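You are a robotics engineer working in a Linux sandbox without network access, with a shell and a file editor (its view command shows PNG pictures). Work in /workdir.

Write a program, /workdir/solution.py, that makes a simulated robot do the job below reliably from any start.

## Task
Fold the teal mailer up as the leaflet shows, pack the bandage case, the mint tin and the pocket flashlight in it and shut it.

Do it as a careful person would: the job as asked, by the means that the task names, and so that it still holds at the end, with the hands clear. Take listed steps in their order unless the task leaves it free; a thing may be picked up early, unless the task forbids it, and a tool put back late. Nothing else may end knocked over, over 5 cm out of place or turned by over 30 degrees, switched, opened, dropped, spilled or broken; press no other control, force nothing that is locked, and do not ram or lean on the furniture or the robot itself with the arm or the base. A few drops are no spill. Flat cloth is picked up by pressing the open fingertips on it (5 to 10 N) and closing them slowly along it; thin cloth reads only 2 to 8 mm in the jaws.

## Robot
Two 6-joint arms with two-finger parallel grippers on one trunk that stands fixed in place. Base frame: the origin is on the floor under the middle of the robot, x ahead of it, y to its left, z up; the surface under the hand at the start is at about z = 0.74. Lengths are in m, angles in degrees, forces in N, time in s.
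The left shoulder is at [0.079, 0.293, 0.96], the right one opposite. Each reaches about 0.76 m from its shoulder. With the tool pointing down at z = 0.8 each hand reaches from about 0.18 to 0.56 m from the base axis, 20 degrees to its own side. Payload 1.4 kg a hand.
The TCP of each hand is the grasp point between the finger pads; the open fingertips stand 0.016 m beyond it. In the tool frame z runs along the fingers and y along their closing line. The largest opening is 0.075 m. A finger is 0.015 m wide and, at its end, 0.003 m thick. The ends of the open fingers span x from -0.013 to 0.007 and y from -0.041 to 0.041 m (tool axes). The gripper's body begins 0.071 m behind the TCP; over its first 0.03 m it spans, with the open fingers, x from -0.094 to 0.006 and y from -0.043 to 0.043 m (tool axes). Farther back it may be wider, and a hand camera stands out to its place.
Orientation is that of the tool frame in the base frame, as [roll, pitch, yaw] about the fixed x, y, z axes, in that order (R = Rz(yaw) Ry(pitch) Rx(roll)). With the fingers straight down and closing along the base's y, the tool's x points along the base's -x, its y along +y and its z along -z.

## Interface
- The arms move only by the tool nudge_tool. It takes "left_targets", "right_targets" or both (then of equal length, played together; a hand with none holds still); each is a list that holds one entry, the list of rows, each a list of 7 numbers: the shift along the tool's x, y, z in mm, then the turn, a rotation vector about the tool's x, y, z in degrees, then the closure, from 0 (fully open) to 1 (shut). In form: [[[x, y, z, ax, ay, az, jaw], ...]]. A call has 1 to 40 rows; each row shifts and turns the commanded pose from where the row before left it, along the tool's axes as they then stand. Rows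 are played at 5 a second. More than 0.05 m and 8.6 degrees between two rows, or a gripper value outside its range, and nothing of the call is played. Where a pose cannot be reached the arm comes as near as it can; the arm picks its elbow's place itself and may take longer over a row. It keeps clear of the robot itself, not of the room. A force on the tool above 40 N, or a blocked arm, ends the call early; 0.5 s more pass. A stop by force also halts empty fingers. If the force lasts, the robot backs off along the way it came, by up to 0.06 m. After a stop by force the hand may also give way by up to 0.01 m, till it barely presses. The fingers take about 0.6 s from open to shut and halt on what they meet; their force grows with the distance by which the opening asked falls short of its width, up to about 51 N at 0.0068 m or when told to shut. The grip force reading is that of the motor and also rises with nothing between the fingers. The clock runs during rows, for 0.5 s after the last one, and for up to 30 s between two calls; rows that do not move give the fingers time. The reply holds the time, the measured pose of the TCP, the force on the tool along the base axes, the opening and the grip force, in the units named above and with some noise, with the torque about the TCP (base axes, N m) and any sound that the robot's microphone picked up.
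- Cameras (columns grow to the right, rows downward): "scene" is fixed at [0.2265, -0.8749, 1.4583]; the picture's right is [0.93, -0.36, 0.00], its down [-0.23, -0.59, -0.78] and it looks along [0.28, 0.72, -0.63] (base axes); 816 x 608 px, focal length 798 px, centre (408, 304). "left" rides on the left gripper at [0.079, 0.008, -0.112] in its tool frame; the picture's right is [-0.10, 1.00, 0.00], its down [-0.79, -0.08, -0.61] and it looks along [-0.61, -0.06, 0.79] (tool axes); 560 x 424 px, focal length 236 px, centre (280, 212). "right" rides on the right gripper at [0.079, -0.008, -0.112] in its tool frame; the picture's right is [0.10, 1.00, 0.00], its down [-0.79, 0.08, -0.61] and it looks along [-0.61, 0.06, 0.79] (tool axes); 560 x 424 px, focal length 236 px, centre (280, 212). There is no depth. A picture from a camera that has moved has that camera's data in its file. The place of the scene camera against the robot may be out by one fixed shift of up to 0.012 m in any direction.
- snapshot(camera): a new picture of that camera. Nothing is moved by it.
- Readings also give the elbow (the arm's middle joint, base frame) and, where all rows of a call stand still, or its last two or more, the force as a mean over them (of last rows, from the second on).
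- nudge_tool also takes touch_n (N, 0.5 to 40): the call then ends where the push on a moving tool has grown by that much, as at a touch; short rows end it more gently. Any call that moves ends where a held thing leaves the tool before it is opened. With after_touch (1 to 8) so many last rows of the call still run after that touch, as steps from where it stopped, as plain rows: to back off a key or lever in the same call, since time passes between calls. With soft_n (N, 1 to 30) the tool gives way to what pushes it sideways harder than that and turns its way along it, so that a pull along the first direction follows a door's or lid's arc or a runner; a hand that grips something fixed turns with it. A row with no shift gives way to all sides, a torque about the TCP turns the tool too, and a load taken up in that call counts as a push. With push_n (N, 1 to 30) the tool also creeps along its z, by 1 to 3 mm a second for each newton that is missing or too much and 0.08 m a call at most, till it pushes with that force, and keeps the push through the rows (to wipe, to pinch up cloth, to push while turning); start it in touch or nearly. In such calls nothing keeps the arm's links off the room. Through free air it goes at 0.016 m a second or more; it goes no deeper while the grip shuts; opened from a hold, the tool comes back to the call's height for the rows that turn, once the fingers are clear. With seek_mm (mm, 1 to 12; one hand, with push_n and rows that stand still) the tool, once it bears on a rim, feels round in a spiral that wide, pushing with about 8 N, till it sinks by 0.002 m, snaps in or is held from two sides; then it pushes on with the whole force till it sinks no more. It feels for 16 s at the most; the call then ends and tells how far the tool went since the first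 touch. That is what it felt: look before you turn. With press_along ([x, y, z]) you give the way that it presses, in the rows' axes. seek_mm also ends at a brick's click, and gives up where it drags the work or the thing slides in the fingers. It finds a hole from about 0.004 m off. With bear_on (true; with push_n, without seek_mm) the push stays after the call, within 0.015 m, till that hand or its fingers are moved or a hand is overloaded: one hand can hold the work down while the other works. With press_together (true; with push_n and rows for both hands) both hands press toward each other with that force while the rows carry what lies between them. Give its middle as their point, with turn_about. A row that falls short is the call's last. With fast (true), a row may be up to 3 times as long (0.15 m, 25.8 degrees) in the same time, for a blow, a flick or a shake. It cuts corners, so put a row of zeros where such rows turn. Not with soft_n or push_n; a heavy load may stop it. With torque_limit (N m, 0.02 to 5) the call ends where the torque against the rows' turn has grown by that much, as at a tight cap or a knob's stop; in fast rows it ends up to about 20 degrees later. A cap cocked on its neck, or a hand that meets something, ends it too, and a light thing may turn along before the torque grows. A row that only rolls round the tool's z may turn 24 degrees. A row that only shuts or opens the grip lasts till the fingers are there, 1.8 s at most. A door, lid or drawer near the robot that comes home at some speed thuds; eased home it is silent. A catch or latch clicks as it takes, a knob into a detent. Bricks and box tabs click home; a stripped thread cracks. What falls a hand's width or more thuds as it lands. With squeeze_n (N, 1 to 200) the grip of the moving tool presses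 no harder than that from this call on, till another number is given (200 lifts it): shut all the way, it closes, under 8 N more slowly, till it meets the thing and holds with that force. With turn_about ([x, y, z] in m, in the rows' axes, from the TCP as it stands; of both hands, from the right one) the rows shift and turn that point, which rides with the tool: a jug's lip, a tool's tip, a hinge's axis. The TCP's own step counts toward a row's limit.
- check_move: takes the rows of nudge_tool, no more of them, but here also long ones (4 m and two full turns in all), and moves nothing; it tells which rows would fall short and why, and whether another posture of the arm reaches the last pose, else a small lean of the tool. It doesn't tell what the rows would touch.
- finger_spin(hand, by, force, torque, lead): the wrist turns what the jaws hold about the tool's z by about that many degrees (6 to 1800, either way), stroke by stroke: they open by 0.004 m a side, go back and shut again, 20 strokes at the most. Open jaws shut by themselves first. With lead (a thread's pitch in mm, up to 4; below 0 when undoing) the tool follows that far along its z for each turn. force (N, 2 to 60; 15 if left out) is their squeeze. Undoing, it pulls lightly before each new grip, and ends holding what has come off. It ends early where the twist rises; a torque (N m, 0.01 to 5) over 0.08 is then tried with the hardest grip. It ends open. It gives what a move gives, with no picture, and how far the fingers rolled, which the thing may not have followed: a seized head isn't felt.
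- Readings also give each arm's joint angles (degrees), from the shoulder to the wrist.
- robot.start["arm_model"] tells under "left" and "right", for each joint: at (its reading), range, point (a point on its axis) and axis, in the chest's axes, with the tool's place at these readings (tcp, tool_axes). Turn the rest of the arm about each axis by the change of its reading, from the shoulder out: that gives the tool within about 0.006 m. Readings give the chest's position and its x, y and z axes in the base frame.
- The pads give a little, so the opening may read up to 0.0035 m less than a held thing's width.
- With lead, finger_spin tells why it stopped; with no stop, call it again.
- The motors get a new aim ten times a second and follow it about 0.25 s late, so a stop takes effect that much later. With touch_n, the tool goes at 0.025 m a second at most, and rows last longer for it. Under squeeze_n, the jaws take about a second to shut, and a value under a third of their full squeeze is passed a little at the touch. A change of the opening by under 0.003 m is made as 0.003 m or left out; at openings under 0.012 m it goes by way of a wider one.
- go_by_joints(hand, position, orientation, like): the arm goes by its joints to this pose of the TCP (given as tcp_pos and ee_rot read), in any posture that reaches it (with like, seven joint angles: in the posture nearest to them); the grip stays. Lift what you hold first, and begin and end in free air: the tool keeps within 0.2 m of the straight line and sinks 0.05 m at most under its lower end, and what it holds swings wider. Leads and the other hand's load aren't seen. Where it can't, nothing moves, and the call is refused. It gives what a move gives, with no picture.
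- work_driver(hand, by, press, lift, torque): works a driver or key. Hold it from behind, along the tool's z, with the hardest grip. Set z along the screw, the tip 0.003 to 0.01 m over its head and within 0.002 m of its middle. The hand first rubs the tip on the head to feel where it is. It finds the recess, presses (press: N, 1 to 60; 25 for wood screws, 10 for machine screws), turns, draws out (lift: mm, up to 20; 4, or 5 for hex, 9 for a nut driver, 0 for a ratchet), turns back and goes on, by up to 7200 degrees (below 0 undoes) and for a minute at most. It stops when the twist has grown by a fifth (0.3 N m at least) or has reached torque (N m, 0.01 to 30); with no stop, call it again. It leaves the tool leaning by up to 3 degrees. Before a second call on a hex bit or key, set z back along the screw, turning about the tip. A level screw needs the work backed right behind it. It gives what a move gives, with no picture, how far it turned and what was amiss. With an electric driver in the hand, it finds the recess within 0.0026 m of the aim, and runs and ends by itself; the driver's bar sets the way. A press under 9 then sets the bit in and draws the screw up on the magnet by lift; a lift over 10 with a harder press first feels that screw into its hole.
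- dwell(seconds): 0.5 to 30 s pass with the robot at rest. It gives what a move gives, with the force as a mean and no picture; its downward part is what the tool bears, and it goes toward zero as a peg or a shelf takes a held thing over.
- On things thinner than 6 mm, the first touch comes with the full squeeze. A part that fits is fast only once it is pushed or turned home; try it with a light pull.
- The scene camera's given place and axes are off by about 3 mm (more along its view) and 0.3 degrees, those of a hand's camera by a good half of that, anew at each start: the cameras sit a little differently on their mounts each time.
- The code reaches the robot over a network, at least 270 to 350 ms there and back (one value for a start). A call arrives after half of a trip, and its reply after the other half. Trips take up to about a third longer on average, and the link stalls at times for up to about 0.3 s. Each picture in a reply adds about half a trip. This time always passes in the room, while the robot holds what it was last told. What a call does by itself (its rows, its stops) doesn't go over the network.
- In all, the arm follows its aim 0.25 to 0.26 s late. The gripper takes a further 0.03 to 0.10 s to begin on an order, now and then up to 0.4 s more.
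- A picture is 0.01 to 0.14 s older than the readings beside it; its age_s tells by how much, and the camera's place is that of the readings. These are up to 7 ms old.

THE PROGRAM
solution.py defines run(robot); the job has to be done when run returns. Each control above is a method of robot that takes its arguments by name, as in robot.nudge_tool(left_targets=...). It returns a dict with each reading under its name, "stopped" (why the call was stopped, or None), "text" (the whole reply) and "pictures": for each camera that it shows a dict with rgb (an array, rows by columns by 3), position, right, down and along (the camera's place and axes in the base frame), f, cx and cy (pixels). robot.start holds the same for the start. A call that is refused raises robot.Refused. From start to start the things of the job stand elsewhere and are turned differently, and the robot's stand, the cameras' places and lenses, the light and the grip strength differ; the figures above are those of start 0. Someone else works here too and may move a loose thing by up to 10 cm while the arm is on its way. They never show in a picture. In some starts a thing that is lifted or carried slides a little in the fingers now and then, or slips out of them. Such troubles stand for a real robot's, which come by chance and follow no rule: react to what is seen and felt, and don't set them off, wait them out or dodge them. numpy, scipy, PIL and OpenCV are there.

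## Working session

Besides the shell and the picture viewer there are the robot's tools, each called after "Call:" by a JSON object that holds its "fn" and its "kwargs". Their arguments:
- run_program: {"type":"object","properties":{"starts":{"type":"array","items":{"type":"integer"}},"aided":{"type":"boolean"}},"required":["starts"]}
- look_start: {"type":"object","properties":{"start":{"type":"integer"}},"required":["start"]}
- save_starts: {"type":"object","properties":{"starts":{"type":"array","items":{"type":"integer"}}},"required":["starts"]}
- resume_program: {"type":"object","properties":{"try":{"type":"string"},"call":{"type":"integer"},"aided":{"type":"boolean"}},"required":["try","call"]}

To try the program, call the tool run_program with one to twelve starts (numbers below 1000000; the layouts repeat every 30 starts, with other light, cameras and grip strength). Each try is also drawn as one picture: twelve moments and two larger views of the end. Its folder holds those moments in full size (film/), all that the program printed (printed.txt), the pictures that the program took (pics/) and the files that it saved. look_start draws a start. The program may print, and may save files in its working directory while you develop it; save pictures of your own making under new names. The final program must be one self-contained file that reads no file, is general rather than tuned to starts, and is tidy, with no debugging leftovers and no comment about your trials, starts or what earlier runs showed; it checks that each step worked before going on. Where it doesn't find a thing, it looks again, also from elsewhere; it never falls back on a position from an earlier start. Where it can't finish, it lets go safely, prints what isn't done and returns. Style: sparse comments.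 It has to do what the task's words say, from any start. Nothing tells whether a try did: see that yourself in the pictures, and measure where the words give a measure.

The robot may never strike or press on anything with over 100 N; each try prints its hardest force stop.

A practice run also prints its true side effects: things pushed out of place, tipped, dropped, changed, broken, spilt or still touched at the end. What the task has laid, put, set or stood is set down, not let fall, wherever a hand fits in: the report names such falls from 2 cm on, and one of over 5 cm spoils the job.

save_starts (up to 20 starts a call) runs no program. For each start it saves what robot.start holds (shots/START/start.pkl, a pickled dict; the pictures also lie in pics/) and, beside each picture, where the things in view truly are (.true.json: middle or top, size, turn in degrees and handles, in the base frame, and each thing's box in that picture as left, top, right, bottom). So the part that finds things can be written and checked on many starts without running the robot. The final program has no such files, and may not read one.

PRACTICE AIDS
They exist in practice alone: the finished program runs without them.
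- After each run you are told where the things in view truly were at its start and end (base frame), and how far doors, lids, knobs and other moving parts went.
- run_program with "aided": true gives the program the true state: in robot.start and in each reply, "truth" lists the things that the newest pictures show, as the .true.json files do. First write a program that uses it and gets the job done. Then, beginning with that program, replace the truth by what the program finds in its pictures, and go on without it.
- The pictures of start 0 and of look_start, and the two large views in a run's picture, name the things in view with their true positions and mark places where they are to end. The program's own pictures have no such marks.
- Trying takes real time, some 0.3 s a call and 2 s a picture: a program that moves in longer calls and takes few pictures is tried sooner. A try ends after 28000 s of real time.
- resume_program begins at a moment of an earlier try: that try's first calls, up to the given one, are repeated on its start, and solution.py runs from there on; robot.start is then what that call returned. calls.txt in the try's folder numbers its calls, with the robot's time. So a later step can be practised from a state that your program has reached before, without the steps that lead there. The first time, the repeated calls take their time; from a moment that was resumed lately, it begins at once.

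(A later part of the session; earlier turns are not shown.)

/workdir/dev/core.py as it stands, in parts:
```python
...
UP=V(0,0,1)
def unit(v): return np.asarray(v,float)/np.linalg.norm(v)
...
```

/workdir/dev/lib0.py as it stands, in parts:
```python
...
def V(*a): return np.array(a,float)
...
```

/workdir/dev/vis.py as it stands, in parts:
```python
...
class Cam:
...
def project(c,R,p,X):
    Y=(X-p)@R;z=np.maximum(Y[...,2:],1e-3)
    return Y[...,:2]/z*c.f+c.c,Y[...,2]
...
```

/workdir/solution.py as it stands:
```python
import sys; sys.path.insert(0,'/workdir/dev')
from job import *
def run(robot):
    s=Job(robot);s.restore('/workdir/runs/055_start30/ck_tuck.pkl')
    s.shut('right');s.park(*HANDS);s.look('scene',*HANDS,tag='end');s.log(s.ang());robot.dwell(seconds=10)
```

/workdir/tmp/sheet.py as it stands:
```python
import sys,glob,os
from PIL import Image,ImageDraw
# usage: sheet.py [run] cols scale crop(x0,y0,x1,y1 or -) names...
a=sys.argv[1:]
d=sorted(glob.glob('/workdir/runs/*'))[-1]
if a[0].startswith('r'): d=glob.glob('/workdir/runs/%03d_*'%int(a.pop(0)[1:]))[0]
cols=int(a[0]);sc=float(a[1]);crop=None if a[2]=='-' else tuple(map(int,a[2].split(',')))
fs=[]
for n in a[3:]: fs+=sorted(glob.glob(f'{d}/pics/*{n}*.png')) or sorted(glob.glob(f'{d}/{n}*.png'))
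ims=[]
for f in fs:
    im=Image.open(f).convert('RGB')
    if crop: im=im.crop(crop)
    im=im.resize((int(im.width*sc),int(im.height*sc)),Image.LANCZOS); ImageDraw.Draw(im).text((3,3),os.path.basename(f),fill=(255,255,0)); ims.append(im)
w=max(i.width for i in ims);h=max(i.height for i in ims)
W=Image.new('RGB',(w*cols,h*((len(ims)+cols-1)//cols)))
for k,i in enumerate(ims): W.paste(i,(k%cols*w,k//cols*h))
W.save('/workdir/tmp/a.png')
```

```bash
cd /workdir; tmp/lg ''
```

```text
look shut [(178, 279), (95, 172)] med 0.53 box (425,-1,-91) tuck=63
  follow (20,4,191) (-0,2,4) 69.4 | T417,0,-89 BW=91 L=8 TF=88
  follow (20,-4,173) (0,-3,1) 69.4 | T417,0,-89 L=13 TF=102
  follow (20,-8,159) (0,-3,-4) 69.4 | T417,0,-89 L=15 TF=114
  follow (20,-23,145) (-0,4,2) 39.7 | T417,0,-89 L=29
  follow (20,-32,129) (0,-2,-3) 39.7 | T417,0,-89 L=39
  follow (19,-45,101) (1,2,3) 39.7 | T417,0,-89 LLW=93 L=55 TF=113
  follow (19,-51,77) (1,-1,3) 39.7 | T417,0,-89 L=67
  home (21,-32,107) (-1,-2,2) | T417,0,-89 LLW=95 L=70 TF=104
  home (22,-40,82) (2,-0,3) | T417,0,-89 L=84 TF=95
  home (24,-45,68) (-0,-1,12) | T417,0,-89 LLW=91 L=91 TF=88
  free | T417,0,-89
look end [(124, 244), (161, 227), (159, 227)] med 0.51 box (425,-1,-91) lid=90 tuck=90
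| T417,0,-89
```

```bash
cd /workdir; cp -r dev dev_ok56; ls runs/056_start30/pics | tail -4; python3 tmp/sheet.py 3 0.9 - 242_ 243_ 241_ 2>/dev/null || python3 tmp/sheet.py 1 1 - v24
```

```text
291_left.json
291_left.png
292_right.json
292_right.png
```

View /workdir/tmp/a.png

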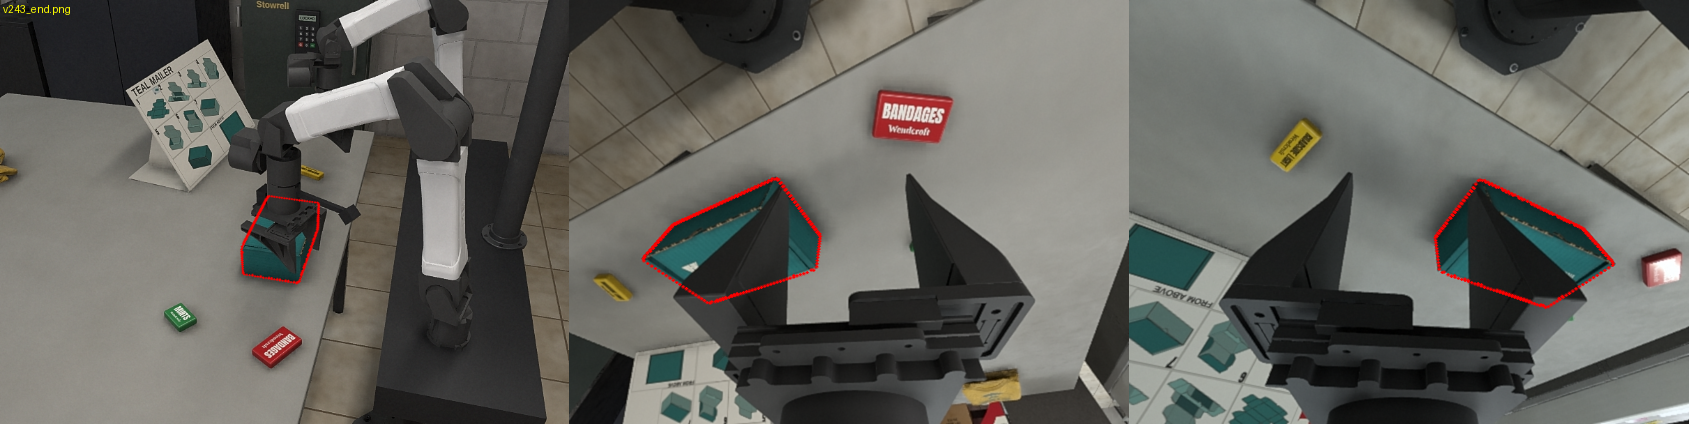

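```bash
cd /workdir; cat > tmp/t4.py <<'E'
import sys; sys.path.insert(0,'/workdir/dev')
import pickle,numpy as np,cv2
from core import *
c=Cam(pickle.load(open('shots/0/start.pkl','rb'))['pictures']['scene'])
def ray(u): return c.R@V(*((V(*u)-c.c)/c.f),1)
def hit(u,p,n): d=ray(u);return c.p+d*((p-c.p)@n)/(d@n)
A=hit((559,323),V(0,0,741),UP);B=hit((718,597),V(0,0,741),UP);e=unit(B-A);C=hit((700,142),A,e);v=unit(C-A)
print(A,B,np.linalg.norm(B-A),C,np.linalg.norm(C-A),np.degrees(np.arcsin(v[2])))
c2=Cam(pickle.load(open('shots/0/start.pkl','rb'))['pictures']['right'])
us=np.arange(-20,460,.8);vs=np.arange(340,-20,-.8)
G=A+us[None,:,None]*e+vs[:,None,None]*v
u,d=project(c,c.R,c.p,G);im=cv2.remap(c.rgb,u[...,0].astype('f4'),u[...,1].astype('f4'),cv2.INTER_LINEAR)
for k in range(0,451,50): im[::4,int((k+20)/.8)]=(255,0,0)
for k in range(0,301,50): im[int((340-k)/.8),::4]=(255,0,0)
o=[cv2.resize(np.array(pickle.load(open(f'shots/{k}/start.pkl','rb'))['pictures']['scene']['rgb']),(604,450)) for k in(20,2)]
cv2.imwrite('tmp/a.png',np.hstack([im]+o)[...,::-1])
E
python3 tmp/t4.py; grep -n "drag\|placed" runs/022_start30/solution.py | head
```

```text
[ 720.4706166  -166.88990612  741.        ] [ 662.25568988 -586.53757368  741.        ] 423.66631041825406 [ 866.99456158 -187.21619738 1000.42510705] 298.63658639927417 60.30772881937133
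6:    s.drag(V(418,0,-90));s.check('placed')
```

View /workdir/tmp/a.png

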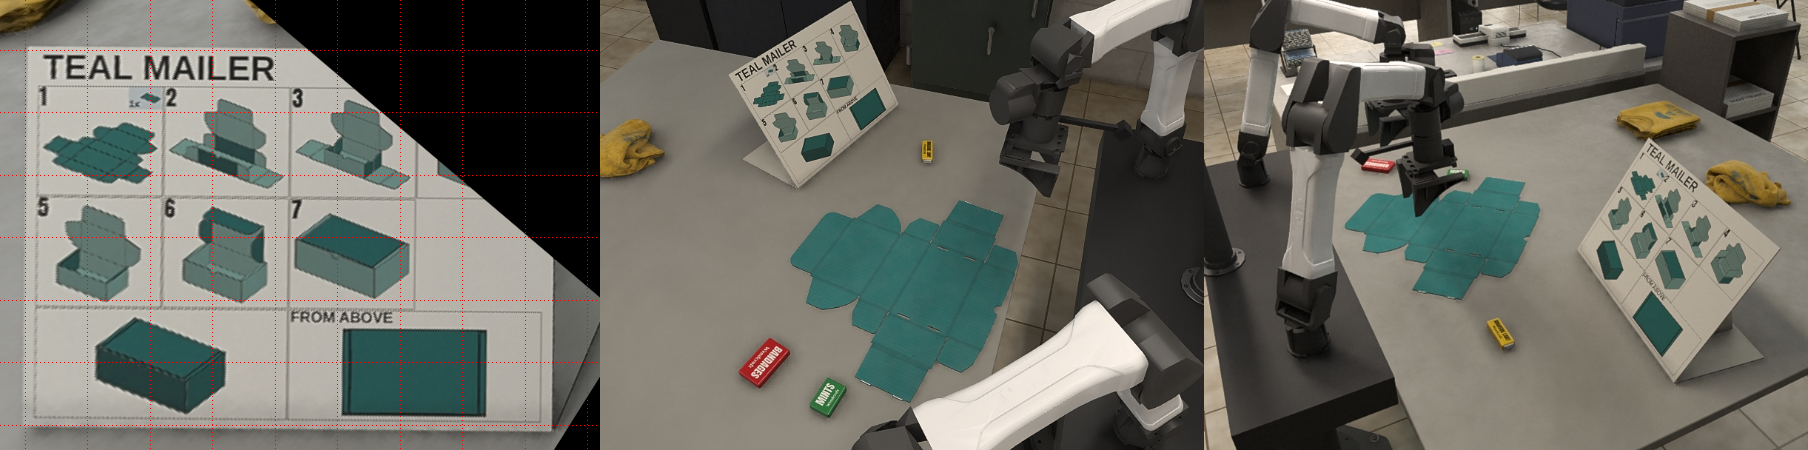

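```bash
cd /workdir; ls; wc -l dev/*.py; cat dev/lib0.py
```

```text
dev
dev_ok56
pics
runs
shots
solution.py
start0
tmp
  178 dev/core.py
  247 dev/job.py
  117 dev/lib0.py
  124 dev/vis.py
  666 total
import numpy as np, pickle, json
from scipy.spatial.transform import Rotation as Rot
def rv(v): return Rot.from_rotvec(np.radians(v)).as_matrix()
def logR(R): return np.degrees(Rot.from_matrix(R).as_rotvec())
def Rx(a): return rv([a,0,0])
def Ry(a): return rv([0,a,0])
def Rz(a): return rv([0,0,a])
def V(*a): return np.array(a,float)
DOWN=np.diag([-1.,1,-1])
def frame(z,y):
    z=z/np.linalg.norm(z); y=y-z*(y@z); y=y/np.linalg.norm(y); return np.stack([np.cross(y,z),y,z],1)
def tip(p,R,j=1,side=0): return (p-R@V(0,side*(1-j)*37.5,16),R,j)
class Kin:
    def __init__(s,m,chest=V(0,0,960)):
        k=[0,1,3,4,5,6]
        s.at=np.array(m['at'])[k]; s.ax=np.array(m['axis'])[k]; s.ax/=np.linalg.norm(s.ax,axis=1)[:,None]
        s.pt=np.array(m['point'])[k]*1000+chest; s.lim=np.array(m['range'])[k]
        s.p0=np.array(m['tcp'])*1000+chest
        s.R0=Rot.from_matrix(np.array(m['tool_axes']).T).as_matrix()
    def fk(s,q,full=False):
        R=np.eye(3);t=np.zeros(3);A=[];P=[]
        for a,p,d in zip(s.ax,s.pt,np.radians(q-s.at)):
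            A.append(R@a);P.append(R@p+t)
            K=np.array([[0,-a[2],a[1]],[a[2],0,-a[0]],[-a[1],a[0],0]])
            Q=np.eye(3)+np.sin(d)*K+(1-np.cos(d))*K@K
            t=t+R@(p-Q@p);R=R@Q
        p=R@s.p0+t
        if full: return p,R@s.R0,np.array(A),np.array(P)
        return p,R@s.R0
    def jac(s,q):
        p,R,A,P=s.fk(q,True)
        return p,R,np.vstack([np.cross(A,p-P).T*np.pi/180,A.T])
    def ik(s,p,R,q=None,n=40,clip=True):
        q=(s.at if q is None else q).copy()
        W=np.array([1,1,1,3,3,3.])
        for i in range(n):
            pp,RR,J=s.jac(q)
            e=np.r_[p-pp,logR(R@RR.T)]*W
            if np.abs(e).max()<.02: break
            J=J*W[:,None]
            d=np.linalg.solve(J.T@J+.02*np.eye(6),J.T@e)
            q=q+d*min(1,20/np.abs(d).max())
            if clip: q=np.clip(q,s.lim[:,0],s.lim[:,1])
        return q,np.linalg.norm(e)
class Bot:
    def __init__(s,robot,state=None):
        s.r=robot; s.last=robot.start; s.f=open('log.txt','a'); s.rec=[]
        s.model=robot.start.get('arm_model') or pickle.load(open('/workdir/shots/0/start.pkl','rb'))['arm_model']
        s.kin={h:Kin(s.model[h]) for h in('left','right')}
        s.cmd={h:[*s.pose(h),1-s.last[h+'_opening']/.075] for h in('left','right')}
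        s.T={}; s.take(robot.start)
    def log(s,*a):
        print(*[np.round(x,1).tolist() if isinstance(x,np.ndarray) else round(float(x),2) if isinstance(x,float) else x for x in a],file=s.f,flush=True)
    def take(s,r):
        if 'left_tcp_pos' in r: s.last=r
        for k,v in r.items():
            if k not in('stopped','text','time_s','truth','pictures','arm_model','taken') and not k.startswith(('left_','right_','chest')) and 'joints allow' not in k: s.log('EXTRA',k,str(v)[:250])
        s.fresh={t['name'].replace('teal mailer ',''):t for t in r.get('truth') or []}
        s.T.update(s.fresh)
        return r
    def pose(s,h): return np.array(s.last[h+'_tcp_pos'])*1000,Rot.from_euler('xyz',s.last[h+'_ee_rot'],degrees=True).as_matrix()
    def q(s,h): return np.array(s.last[h+'_joint angles'])[[0,1,3,4,5,6]]
    def force(s,h): return np.array(s.last.get(h+'_mean force',s.last[h+'_contact_force']))
    def move(s,left=None,right=None,step=25,ang=8,hold=0,**kw):
        """left/right: list of (p,R,jaw) waypoints (None keeps)"""
        P={h:w for h,w in(('left',left),('right',right)) if w}
        n=max(len(w) for w in P.values())
        cur={h:list(s.cmd[h]) for h in P}; rows={h:[] for h in P}; tr={h:[] for h in P}
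        for i in range(n):
            tg={}
            for h,w in P.items():
                t=list(w[min(i,len(w)-1)])+[None]*3
                tg[h]=[cur[h][k] if t[k] is None else t[k] for k in range(3)]
            m=max(max(1,int(np.ceil(max(np.linalg.norm(tg[h][0]-cur[h][0])/step,np.linalg.norm(logR(cur[h][1].T@tg[h][1]))/ang)-1e-6))) for h in P)
            for h in P:
                p0,R0,j0=cur[h];p1,R1,j1=tg[h];w=logR(R0.T@R1);pp,RR=p0,R0
                for k in range(1,m+1):
                    p=p0+(p1-p0)*k/m;R=R0@rv(w*k/m)
                    j=float(np.clip(j0+(j1-j0)*k/m,0,1))
                    rows[h].append([*map(float,RR.T@(p-pp)),*map(float,w/m),j]);pp,RR=p,R
                    tr[h].append([p,R,j])
                cur[h]=tg[h]
        for h in P:
            rows[h]+=[[0.]*6+[rows[h][-1][6]]]*hold; tr[h]+=[tr[h][-1]]*hold
        N=len(next(iter(rows.values())))
        for a in range(0,N,40):
            r=s.take(s.r.nudge_tool(**{h+'_targets':[rows[h][a:a+40]] for h in P},**kw))
            if r['stopped']:
                s.log('STOP',r['stopped'][:200])
                for h in P:
                    p,R=s.pose(h)
                    pts=[s.cmd[h]]+tr[h][a:a+40];best=None
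                    for u,v in zip(pts,pts[1:]):
                        d=v[0]-u[0];t=np.clip((p-u[0])@d/max(d@d,1e-9),0,1);c=u[0]+t*d
                        e=np.linalg.norm(c-p)
                        if best is None or e<best[0]: best=(e,[c,u[1]@rv(logR(u[1].T@v[1])*t),v[2]])
                    s.cmd[h]=best[1]
                break
            for h in P: s.cmd[h]=list(tr[h][min(a+40,N)-1])
            short=[h for h in P if any(k.startswith(h+' hand out of reach') for k in r)]
            for h in short: s.cmd[h][:2]=s.pose(h)
            if short: break
        s.rec.append({h:(s.cmd[h],s.pose(h),s.q(h),s.force(h)) for h in P})
        return r
    def settle(s,h,p,R=None,tol=1.2,n=4):
        for i in range(n):
            pp,RR=s.pose(h);e=p-pp
            if np.linalg.norm(e)<tol: break
            s.move(**{h:[(s.cmd[h][0]+e,None if R is None else rv(logR(R@RR.T)*.7)@s.cmd[h][1])]})
    def snap(s,c): return s.take(s.r.snapshot(camera=c))['pictures'][c]
    def box(s):
        m=s.T['teal mailer']; return np.array(m['centre'])*1000*V(1,1,0)+V(0,0,740),Rz(m['yaw'])
    def ang(s):
        ab=lambda n:''.join(w[0] for w in n.split()).upper()
        m=s.T['teal mailer']
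        return f"box{m['centre']} y{m['yaw']} t{m['tilt']} "+' '.join(f"{ab(n)}={t['now']:.0f}" for n,t in sorted(s.fresh.items()) if 'now' in t and abs(t['now'])>.5)
    def save(s): pickle.dump(s.rec,open('rec.pkl','wb'))
```

```bash
cd /workdir; cat dev/vis.py dev/core.py
```

```text
import numpy as np, cv2
from lib0 import *
from scipy.ndimage import map_coordinates
T=2.5
def _arc(cx,cy,r,a0,a1,n=5): return [(cx+r*np.cos(a),cy+r*np.sin(a)) for a in np.radians(np.linspace(a0,a1,n))]
def _model():
    M={'base':(None,None,None,[(-103.2,-61.5),(103.2,-61.5),(103.2,61.5),(-103.2,61.5)]),
       'front':('base',(0,-61.5),(0,-1),[(-99.8,-61.5),(-99.8,-132)]+_arc(0,-132,10,180,0,7)+[(99.8,-132),(99.8,-61.5)]),
       'back':('base',(0,61.5),(0,1),[(-99.8,61.5),(99.8,61.5),(99.8,132.6),(-99.8,132.6)]),
       'lid':('back',(0,132.6),(0,1),[(-92.2,132.6),(92.2,132.6),(92.2,252),(-92.2,252)]),
       'tuck':('lid',(0,252),(0,1),[(-88,252),(88,252)]+_arc(68,296,20,0,90)+_arc(-68,296,20,90,180))}
    for s,n in((1,'R'),(-1,'L')):
        def add(k,par,x,pts,my=1):
            pts=[(s*a,my*b) for a,b in pts]
            M[k+n]=(par if par in M and par+n not in M else par+n,(s*x,0),(s,0),pts if s*my>0 else pts[::-1])
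        ear=[(99.8,64.5),(158,64.5),(158,115),(137,129),(99.8,129)]
        add('fear','front',99.8,ear,-1);add('bear','back',99.8,ear)
        add('outer','base',103.2,[(103.2,-61.5),(174.3,-61.5),(174.3,61.5),(103.2,61.5)])
        add('top','outer',174.3,[(174.3,-61.5),(181.1,-61.5),(181.1,61.5),(174.3,61.5)])
        add('inner','top',181.1,[(181.1,-58.5),(251,-56),(251,56),(181.1,58.5)])
        add('wing','lid',92.2,[(92.2+w,132.6+a) for a,w in((3,0),(4,10),(12,27),(30,46),(53,62),(90,63),(111,0))])
    return M
MODEL=_model()
def frames(ang):
    F={}
    for k,(par,h,o,_) in MODEL.items():
        if par is None: F[k]=(np.eye(3),np.zeros(3));continue
        R,t=F[par];a=ang.get(k,0)
        if a:
            Q=rv(V(o[1],-o[0],0)*a);c=V(*h,T/2);F[k]=(R@Q,t+R@(c-Q@c))
        else: F[k]=(R,t)
    return F
def _samples():
    S={}
    for k,m in MODEL.items():
        P=np.array(m[3],float);pts=[];tan=[]
        for a,b in zip(P,np.roll(P,-1,0)):
            L=np.linalg.norm(b-a);n=max(1,int(round(L/6)))
            for u in (np.arange(n)+.5)/n: pts.append(a+(b-a)*u);tan.append((b-a)/L)
        S[k]=(np.array(pts),np.array(tan))
    return S
SAMP=_samples()
class Cam:
    def __init__(s,pic):
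        s.rgb=np.asarray(pic['rgb']);s.f=pic['f'];s.c=V(pic['cx'],pic['cy'])-.5
        s.p=np.array(pic['position'])*1000
        s.R=Rot.from_matrix(np.stack([pic['right'],pic['down'],pic['along']],1)).as_matrix()
        im=s.rgb.astype(np.float32);r,g,b=im[...,0],im[...,1],im[...,2]
        s.lum=im.mean(2)
        s.teal=(np.minimum(g,b*1.12)-r)/(g+b+20)*2
        s.chroma=(g+b)/2-r
        s.h,s.w=s.lum.shape
def project(c,R,p,X):
    Y=(X-p)@R;z=np.maximum(Y[...,2:],1e-3)
    return Y[...,:2]/z*c.f+c.c,Y[...,2]
def clip(Y,z0=15):
    out=[]
    for a,b in zip(Y,np.roll(Y,-1,0)):
        if a[2]>=z0: out.append(a)
        if (a[2]>=z0)!=(b[2]>=z0): out.append(a+(b-a)*(z0-a[2])/(b[2]-a[2]))
    return np.array(out)
def outline(c,R,p,ang):
    """R,p: camera in box frame. -> panel names, flat points, image points, image normals"""
    F=frames(ang);mask=np.zeros((c.h*2,c.w*2),np.uint8);out=[]
    for k,m in MODEL.items():
        Q,t=F[k];z=T if (p-t)@Q[:,2]>T/2 else 0
        P=np.c_[np.array(m[3]),np.full(len(m[3]),z)]@Q.T+t
        Y=clip((P-p)@R)
        if len(Y)<3: continue
        uv=(Y[:,:2]/Y[:,2:]*c.f+c.c)*2+.5
        cv2.fillPoly(mask,[np.round(uv*8).astype(np.int32)],1,shift=3)
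        pts,tan=SAMP[k];X=np.c_[pts,np.full(len(pts),z)];W=X@Q.T+t
        u,d=project(c,R,p,W);u2,_=project(c,R,p,W+np.c_[tan,0*tan[:,0]]@Q.T)
        e=u2-u;e/=np.linalg.norm(e,axis=1)[:,None]+1e-9
        n=np.c_[-e[:,1],e[:,0]]*(1 if z else -1)
        ok=(d>25)&(u[:,0]>3)&(u[:,0]<c.w-4)&(u[:,1]>3)&(u[:,1]<c.h-4)
        out.append((np.array([k]*ok.sum(),dtype='U8'),X[ok],u[ok],n[ok]))
    K,X,U,N=[np.concatenate(a) for a in zip(*out)]
    def at(v): 
        v=np.round(v*2+.5).astype(int);return mask[np.clip(v[:,1],0,c.h*2-1),np.clip(v[:,0],0,c.w*2-1)]
    ok=(at(U+1.5*N)==0)&(at(U+3*N)==0)
    return K[ok],X[ok],U[ok],N[ok],mask[::2,::2]
def search(c,U,N,r):
    s=np.arange(-r-3,r+3.01,.5 if r<8 else 1);ds=s[1]-s[0]
    Q=U[:,None]+s[None,:,None]*N[:,None];co=[Q[...,1],Q[...,0]]
    te,ch,lu=[map_coordinates(a,co,order=1,mode='nearest') for a in(c.teal,c.chroma,c.lum)]
    k=int(3/ds);j=int(1/ds)
    g=ch[:,k-j:len(s)-k-j]-ch[:,k+j:len(s)-k+j]
    ok=(te[:,:-2*k]>.25)&(te[:,2*k:]<.17)&(lu[:,2*k:]>.65*lu[:,:-2*k])&(g>8)
    ok[:,1:]&=g[:,1:]>=g[:,:-1];ok[:,:-1]&=g[:,:-1]>=g[:,1:];ok[:,[0,-1]]=False
    ss=s[k:-k];cost=np.where(ok,np.abs(ss),1e9);i=cost.argmin(1);a=np.arange(len(U));good=ok[a,i]
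    i=np.clip(i,1,len(ss)-2);y0,y1,y2=g[a,i-1],g[a,i],g[a,i+1]
    return ss[i]+ds*np.clip(.5*(y0-y2)/np.minimum(y0-2*y1+y2,-1e-6),-1,1),good
def place(K,X,ang):
    F=frames(ang);W=np.empty_like(X)
    for k in set(K): m=K==k;W[m]=X[m]@F[k][0].T+F[k][1]
    return W
def fit(views,x0,sig,radii=(30,20,12,8,5,3,3)):
    """views(x) -> [(cam,R,p,ang)] with the camera in the box frame"""
    x0=np.array(x0,float);x=x0.copy();sig=np.array(sig,float)
    for r in radii:
        obs=[]
        for c,R,p,ang in views(x):
            K,X,U,N,_=outline(c,R,p,ang)
            d,g=search(c,U,N,r) if len(U) else (np.zeros(0),np.zeros(0,bool))
            obs.append((K[g],X[g],U[g]+d[g,None]*N[g],N[g],len(g)))
        def res(x): return np.concatenate([((project(c,R,p,place(K,X,ang))[0]-U)*N).sum(1) for (c,R,p,ang),(K,X,U,N,_) in zip(views(x),obs)])
        e=res(x);J=np.stack([(res(x+np.eye(len(x))[i]*.02)-e)/.02 for i in range(len(x))],1);dx=np.zeros(len(x))
        for sc in (r/2,r/4,r/5):
            w=1/(1+((e+J@dx)/sc)**2)**2/max(1,r/3)**2
            H=J.T@(J*w[:,None])+np.diag(1/sig**2)
            dx=-np.linalg.solve(H,J.T@(w*e)+(x-x0)/sig**2)
        x+=dx
    return x,np.linalg.inv(H),e+J@dx,obs
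def draw(c,R,p,ang,sc=2):
    im=cv2.resize(c.rgb,None,fx=sc,fy=sc,interpolation=cv2.INTER_CUBIC)
    K,X,U,N,_=outline(c,R,p,ang)
    for u in U: cv2.circle(im,tuple(np.round(((u+.5)*sc-.5)*8).astype(int).tolist()),8,(255,0,0),-1,cv2.LINE_AA,3)
    return im
def truebox(Tr):
    m=Tr['teal mailer'];o=np.array(m['centre'])*1000*V(1,1,0)+V(0,0,740);a=m['yaw']
    if 'left inner wall' in Tr and 'right inner wall' in Tr:
        d=np.array(Tr['right inner wall']['centre'])-Tr['left inner wall']['centre'];a=np.degrees(np.arctan2(d[1],d[0]))
    return o,a
import re, pickle
import numpy as np, cv2
from scipy.ndimage import map_coordinates
from scipy.spatial.transform import Rotation as Rot
from lib0 import rv,logR,Rx,Ry,Rz,V,Kin
from vis import MODEL,T,Cam,project,outline,search,place,frames,draw,truebox
HANDS=('left','right');SIDE={'left':-1,'right':1};OTHER={'left':'right','right':'left'}
TABLE=740.
STIFF=np.radians([80,80,80,10,10,10.])*1000
FRICTION=V(.28,.65,.55,.35,.42,.38)
UP=V(0,0,1)
def unit(v): return np.asarray(v,float)/np.linalg.norm(v)
def sind(a): return np.sin(np.radians(a))
def cosd(a): return np.cos(np.radians(a))
HINGES=[k for k in MODEL if k!='base']
IX={'left':slice(0,6),'right':slice(6,12),'box':slice(12,15),'scene':slice(15,21),'mleft':slice(21,24),'mright':slice(24,27)}
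IX.update({k:27+i for i,k in enumerate(HINGES)})
NX=27+len(HINGES)
class Goal:
    """true pose of the TCP, jaw closure, force put on the work, and the tool point that puts it"""
    def __init__(s,p,R,jaw,F=(0,0,0),pt=(0,0,16)): s.p=np.array(p,float);s.R=R;s.jaw=jaw;s.F=np.array(F,float);s.pt=np.array(pt,float)
    def tip(s): return s.p+s.R@s.pt
    def to(s,o,u):
        R=s.R@rv(logR(s.R.T@o.R)*u);pt=s.pt+(o.pt-s.pt)*u
        return Goal(s.tip()+(o.tip()-s.tip())*u-R@pt,R,s.jaw+(o.jaw-s.jaw)*u,s.F+(o.F-s.F)*u,pt)
    def but(s,d=(0,0,0),jaw=None,F=None): return Goal(s.p+d,s.R,s.jaw if jaw is None else jaw,s.F if F is None else F,s.pt)
class Arm: pass
class Short(Exception): pass
class Bot:
    def __init__(s,robot):
        s.r=robot;s.last=robot.start;s.calls=0;s.f=open('log.txt','a');s.T={};s.fresh={};s.npic=0
        s.take(robot.start);s.calls=0
        if 'arm_model' not in robot.start: return
        s.x=np.zeros(NX);sig=np.full(NX,.5)
        for h in HANDS: sig[IX[h]]=(1,1.5,2,2.5,1.5,2);sig[IX['m'+h]]=1.5
        sig[IX['box']]=(20,20,8);sig[IX['scene']]=(8,8,8,.3,.3,.3)
        s.P=np.diag(sig**2);s.arm={}
        for h in HANDS:
            a=s.arm[h]=Arm();a.kin=Kin(robot.start['arm_model'][h]);s.resync(h,1-s.last[h+'_opening']/.075)
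    def log(s,*a): print(*['('+','.join(f'{v:.0f}' for v in x.ravel())+')' if isinstance(x,np.ndarray) else round(float(x),2) if isinstance(x,float) else x for x in a],file=s.f,flush=True)
    def take(s,r):
        s.calls+=1
        if 'left_tcp_pos' in r: s.last=r
        s.clicks=getattr(s,'clicks',0)+str(r.get('heard','')).count('click')
        for k,v in r.items():
            if 'left_tcp_pos' in r and k not in('stopped','text','time_s','truth','pictures','arm_model','taken','stops so far') and not k.startswith(('left_','right_','chest')) and 'joints allow' not in k: s.log('EXTRA',k,str(v)[:200])
        s.fresh={t['name'].replace('teal mailer ',''):t for t in r.get('truth') or []};s.T.update(s.fresh)
        return r
    def reading(s,h): return np.array(s.last[h+'_tcp_pos'])*1000,Rot.from_euler('xyz',s.last[h+'_ee_rot'],degrees=True).as_matrix()
    def q(s,h): return s.arm[h].kin.ik(*s.reading(h),np.array(s.last[h+'_joint angles'])[[0,1,3,4,5,6]],clip=False)[0]
    def true(s,h): return s.arm[h].kin.fk(s.q(h)+s.x[IX[h]])
    def force(s,h): return np.array(s.last.get(h+'_mean force',s.last[h+'_contact_force']))
    def opening(s,h): return s.last[h+'_opening']*1000
    def box(s,x=None):
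        b=(s.x if x is None else x)[IX['box']];return V(b[0],b[1],TABLE),Rz(b[2])
    def angles(s,x=None): return {k:(s.x if x is None else x)[IX[k]] for k in HINGES}
    def resync(s,h,jaw):
        a=s.arm[h];a.cmd=s.reading(h);a.q=s.q(h);a.fr=np.zeros(6);a.trim=np.zeros(6);a.goal=Goal(*s.true(h),jaw)
    def doubt(s,k,sig,val=None):
        i=np.atleast_1d(np.arange(NX)[IX[k]])
        if val is not None: s.x[i]=val;s.P[i,:]=0;s.P[:,i]=0
        s.P[i,i]+=np.asarray(sig,float)**2
    def tipat(s,h):
        o,B=s.box();p,R=s.true(h);return B.T@(p+R@s.arm[h].goal.pt-o)
    def at(s,h,point,along=(0,0,-1),plate=(0,1,0),jaw=1,finger=None,F=(0,0,0),side=None,depth=16):
        """goal in the box's frame, given for the right side and mirrored for the left"""
        o,B=s.box();M=B*V(SIDE[h] if side is None else side,1,1)
        z=unit(M@along);x=-M@plate;x=unit(x-z*(x@z));R=np.stack([x,np.cross(z,x),z],1)
        pt=V(0,0 if finger is None else np.sign((M@finger)@R[:,1])*(1-jaw)*37.5,depth)
        return Goal(o+M@point-R@pt,R,jaw,M@F,pt)
    def move(s,ways,step=30,turn=7,hold=0,**kw):
        n=max(map(len,ways.values()));path={h:[] for h in ways};cur={h:s.arm[h].goal for h in ways}
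        for i in range(n):
            nxt={h:w[min(i,len(w)-1)] for h,w in ways.items()}
            m=max(max(np.linalg.norm(nxt[h].p-cur[h].p)/step,np.linalg.norm(logR(cur[h].R.T@nxt[h].R))/turn,np.linalg.norm(nxt[h].F-cur[h].F)/4,abs(nxt[h].jaw-cur[h].jaw)*3) for h in ways)
            m=max(1,int(np.ceil(m-1e-6)))
            for h in ways: path[h]+=[cur[h].to(nxt[h],k/m) for k in range(1,m+1)]
            cur=nxt
        plan={}
        for h in ways:
            a=s.arm[h];q,fr,trim=a.q,a.fr,a.trim;plan[h]=[(a.cmd,q,fr,trim,a.goal)]
            for g in path[h]:
                qt,e=a.kin.ik(g.p,g.R,q+s.x[IX[h]],clip=False);qn=qt-s.x[IX[h]]
                fr=np.clip(fr+(qn-q)/.25,-1,1);trim=trim*np.exp(-np.abs(qn-q).max()/15);q=qn
                J=a.kin.jac(qt)[2];tau=J[:3].T@g.F*180/np.pi+J[3:].T@np.cross(g.R@g.pt,g.F)
                qc=q+tau/STIFF+fr*FRICTION+trim
                lim=np.clip(qc,a.kin.lim[:,0]+1,a.kin.lim[:,1]-1)
                if (e>3 or np.abs(lim-qc).max()>.01) and s.__dict__.get('warned')!=s.calls: s.warned=s.calls;s.log('LIMIT',h,e,qc,g.tip())
                plan[h].append((a.kin.fk(lim),q,fr,trim,g))
        rows={h:[] for h in ways};state={h:[] for h in ways}
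        for i in range(1,len(plan[h])):
            m=max(max(np.linalg.norm(P[i][0][0]-P[i-1][0][0])/48,np.linalg.norm(logR(P[i-1][0][1].T@P[i][0][1]))/8.4) for P in plan.values());m=max(1,int(np.ceil(m)))
            for h,P in plan.items():
                (p0,R0),(p1,R1)=P[i-1][0],P[i][0];w=logR(R0.T@R1)/m;R=R0
                for k in range(1,m+1):
                    rows[h].append([*map(float,R.T@(p1-p0)/m),*map(float,w),float(np.clip(P[i][4].jaw,0,1))]);R=R@rv(w)
                    state[h].append(((p0+(p1-p0)*k/m,R),)+P[i][1:])
        for h in ways: rows[h]+=[[0.]*6+rows[h][-1][6:]]*hold;state[h]+=state[h][-1:]*hold
        for i in range(0,len(rows[h]),40):
            r=s.take(s.r.nudge_tool(**{h+'_targets':[rows[h][i:i+40]] for h in ways},**kw))
            short={h:int(re.search(r'row (\d+)',str(v)).group(1)) for h in ways for k,v in r.items() if k.startswith(h+' hand out of reach')}
            last=i+min(short.values(),default=len(rows[h][i:i+40]))-1
            for h in ways:
                a=s.arm[h];q0=a.q;a.cmd,a.q,a.fr,a.trim,a.goal=state[h][last]
                if r['stopped'] or h in short: s.resync(h,a.goal.jaw)
                s.doubt(h,.05+.25*np.minimum(np.abs(a.q-q0)/10,1))
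            if r['stopped'] or short:
                if 'touch_n' in kw and not short: return False
                s.log('STOP',s.ang());raise Short(r['stopped'] or 'out of reach')
        return True
    def settle(s,*hands,tol=1.,n=2):
        for i in range(n):
            todo={}
            for h in hands:
                a=s.arm[h];p,R=s.true(h);g=a.goal
                if np.linalg.norm(p+R@g.pt-g.tip())>tol:
                    e=a.q-s.q(h);s.log('  settle',p+R@g.pt-g.tip())
                    a.trim=a.trim+np.clip(e,-1,1)*.7;a.fr=np.clip(a.fr+e/1.2,-1,1);todo[h]=[g]
            if not todo: break
            s.move(todo)
    def view(s,name):
        pic=s.take(s.r.snapshot(camera=name))['pictures'][name];return s.camera(name,pic)
    def camera(s,name,pic):
        c=Cam(pic);c.name=name
        if name in HANDS:
            c.q=s.q(name);p,R=s.arm[name].kin.fk(c.q);c.p=R.T@(c.p-p);c.R=R.T@c.R
        return c
    def campose(s,c,x=None):
        x=s.x if x is None else x
        if c.name=='scene': e=x[IX['scene']];return rv(e[3:])@c.R,c.p+e[:3]
        p,R=s.arm[c.name].kin.fk(c.q+x[IX[c.name]]);return R@c.R,p+R@(c.p+x[IX['m'+c.name]])
    def inbox(s,c,x=None):
        R,p=s.campose(c,x);o,B=s.box(x);return B.T@R,B.T@(p-o)
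    def look(s,*names,radii=(16,10,6,4,3,3),tag=None):
        cams=[s.view(n) if isinstance(n,str) else n for n in names];x=s.x.copy();H0=np.linalg.inv(s.P)
        for r in radii:
            E=[];Js=[];stat=[]
            for c in cams:
                K,X,U,N,_=outline(c,*s.inbox(c,x),s.angles(x))
                if not len(U): continue
                d,g=search(c,U,N,r);K,X,U,N=K[g],X[g],(U+d[:,None]*N)[g],N[g];stat.append((int(g.sum()),len(g)))
                def res(x): return ((project(c,*s.inbox(c,x),place(K,X,s.angles(x)))[0]-U)*N).sum(1)
                e=res(x);J=np.zeros((len(e),NX))
                for k in ['box',c.name]+['m'+c.name]*(c.name in HANDS)+HINGES:
                    for i in np.atleast_1d(np.arange(NX)[IX[k]]): y=x.copy();y[i]+=.02;J[:,i]=(res(y)-e)/.02
                E.append(e);Js.append(J)
            e=np.concatenate(E);J=np.vstack(Js);dx=np.zeros(NX)
            for sc in (r/2,r/4,r/5):
                w=1/(1+((e+J@dx)/sc)**2)**2/max(1.2,r/2.5)**2
                H=J.T@(J*w[:,None])+H0;dx=-np.linalg.solve(H,J.T@(w*e)+H0@(x-s.x))
            x+=dx
        s.x=x;s.P=np.linalg.inv(H)
        if tag:
            s.npic+=1;cv2.imwrite(f'v{s.calls:03d}_{tag}.png',np.hstack([cv2.resize(draw(c,*s.inbox(c),s.angles(),1),None,fx=424/c.h,fy=424/c.h) for c in cams])[...,::-1])
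            s.log('look',tag,stat,'med',float(np.median(abs(e+J@dx))),'box',s.x[IX['box']],' '.join(f'{k}={v:.0f}' for k,v in s.angles().items() if abs(v-s.__dict__.setdefault('said',{}).get(k,0))>2 and not s.said.update({k:v})))
        return cams
    def ang(s):
        ab=lambda n:''.join(w[0] for w in n.split()).upper()
        m=s.T.get('teal mailer')
        if not m: return ''
        old=s.__dict__.setdefault('told',{});new={ab(n):t['now'] for n,t in sorted(s.fresh.items()) if 'now' in t and abs(t['now']-old.get(ab(n),0))>1.5};old.update(new)
        return f"| T{m['centre'][0]*1000:.0f},{m['centre'][1]*1000:.0f},{m['yaw']:.0f}"+(f" t{m['tilt']}" if m['tilt'] else '')+''.join(f" {k}={v:.0f}" for k,v in new.items())
    def check(s,name):
        d={k:v for k,v in s.__dict__.items() if k not in('r','f','last')}
        pickle.dump(d,open(f'ck_{name}.pkl','wb'));s.log('CHECKPOINT',name,s.calls)
    def restore(s,path): s.__dict__.update(pickle.load(open(path,'rb')))
    def command(s,h,g):
        a=s.arm[h];qt,e=a.kin.ik(g.p,g.R,a.q+s.x[IX[h]],clip=False)
        J=a.kin.jac(qt)[2];tau=J[:3].T@g.F*180/np.pi+J[3:].T@np.cross(g.R@g.pt,g.F)
        return a.kin.fk(qt-s.x[IX[h]]+tau/STIFF)
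    def probe(s,ways):
        kw={}
        for h,w in ways.items():
            p0,R0=s.arm[h].cmd;rows=[]
            for g in w:
                p,R=s.command(h,g);rows.append([*map(float,R0.T@(p-p0)),*map(float,logR(R0.T@R)),float(g.jaw)]);p0,R0=p,R
            kw[h+'_targets']=[rows]
        r=s.take(s.r.check_move(**kw));return r['text']
```

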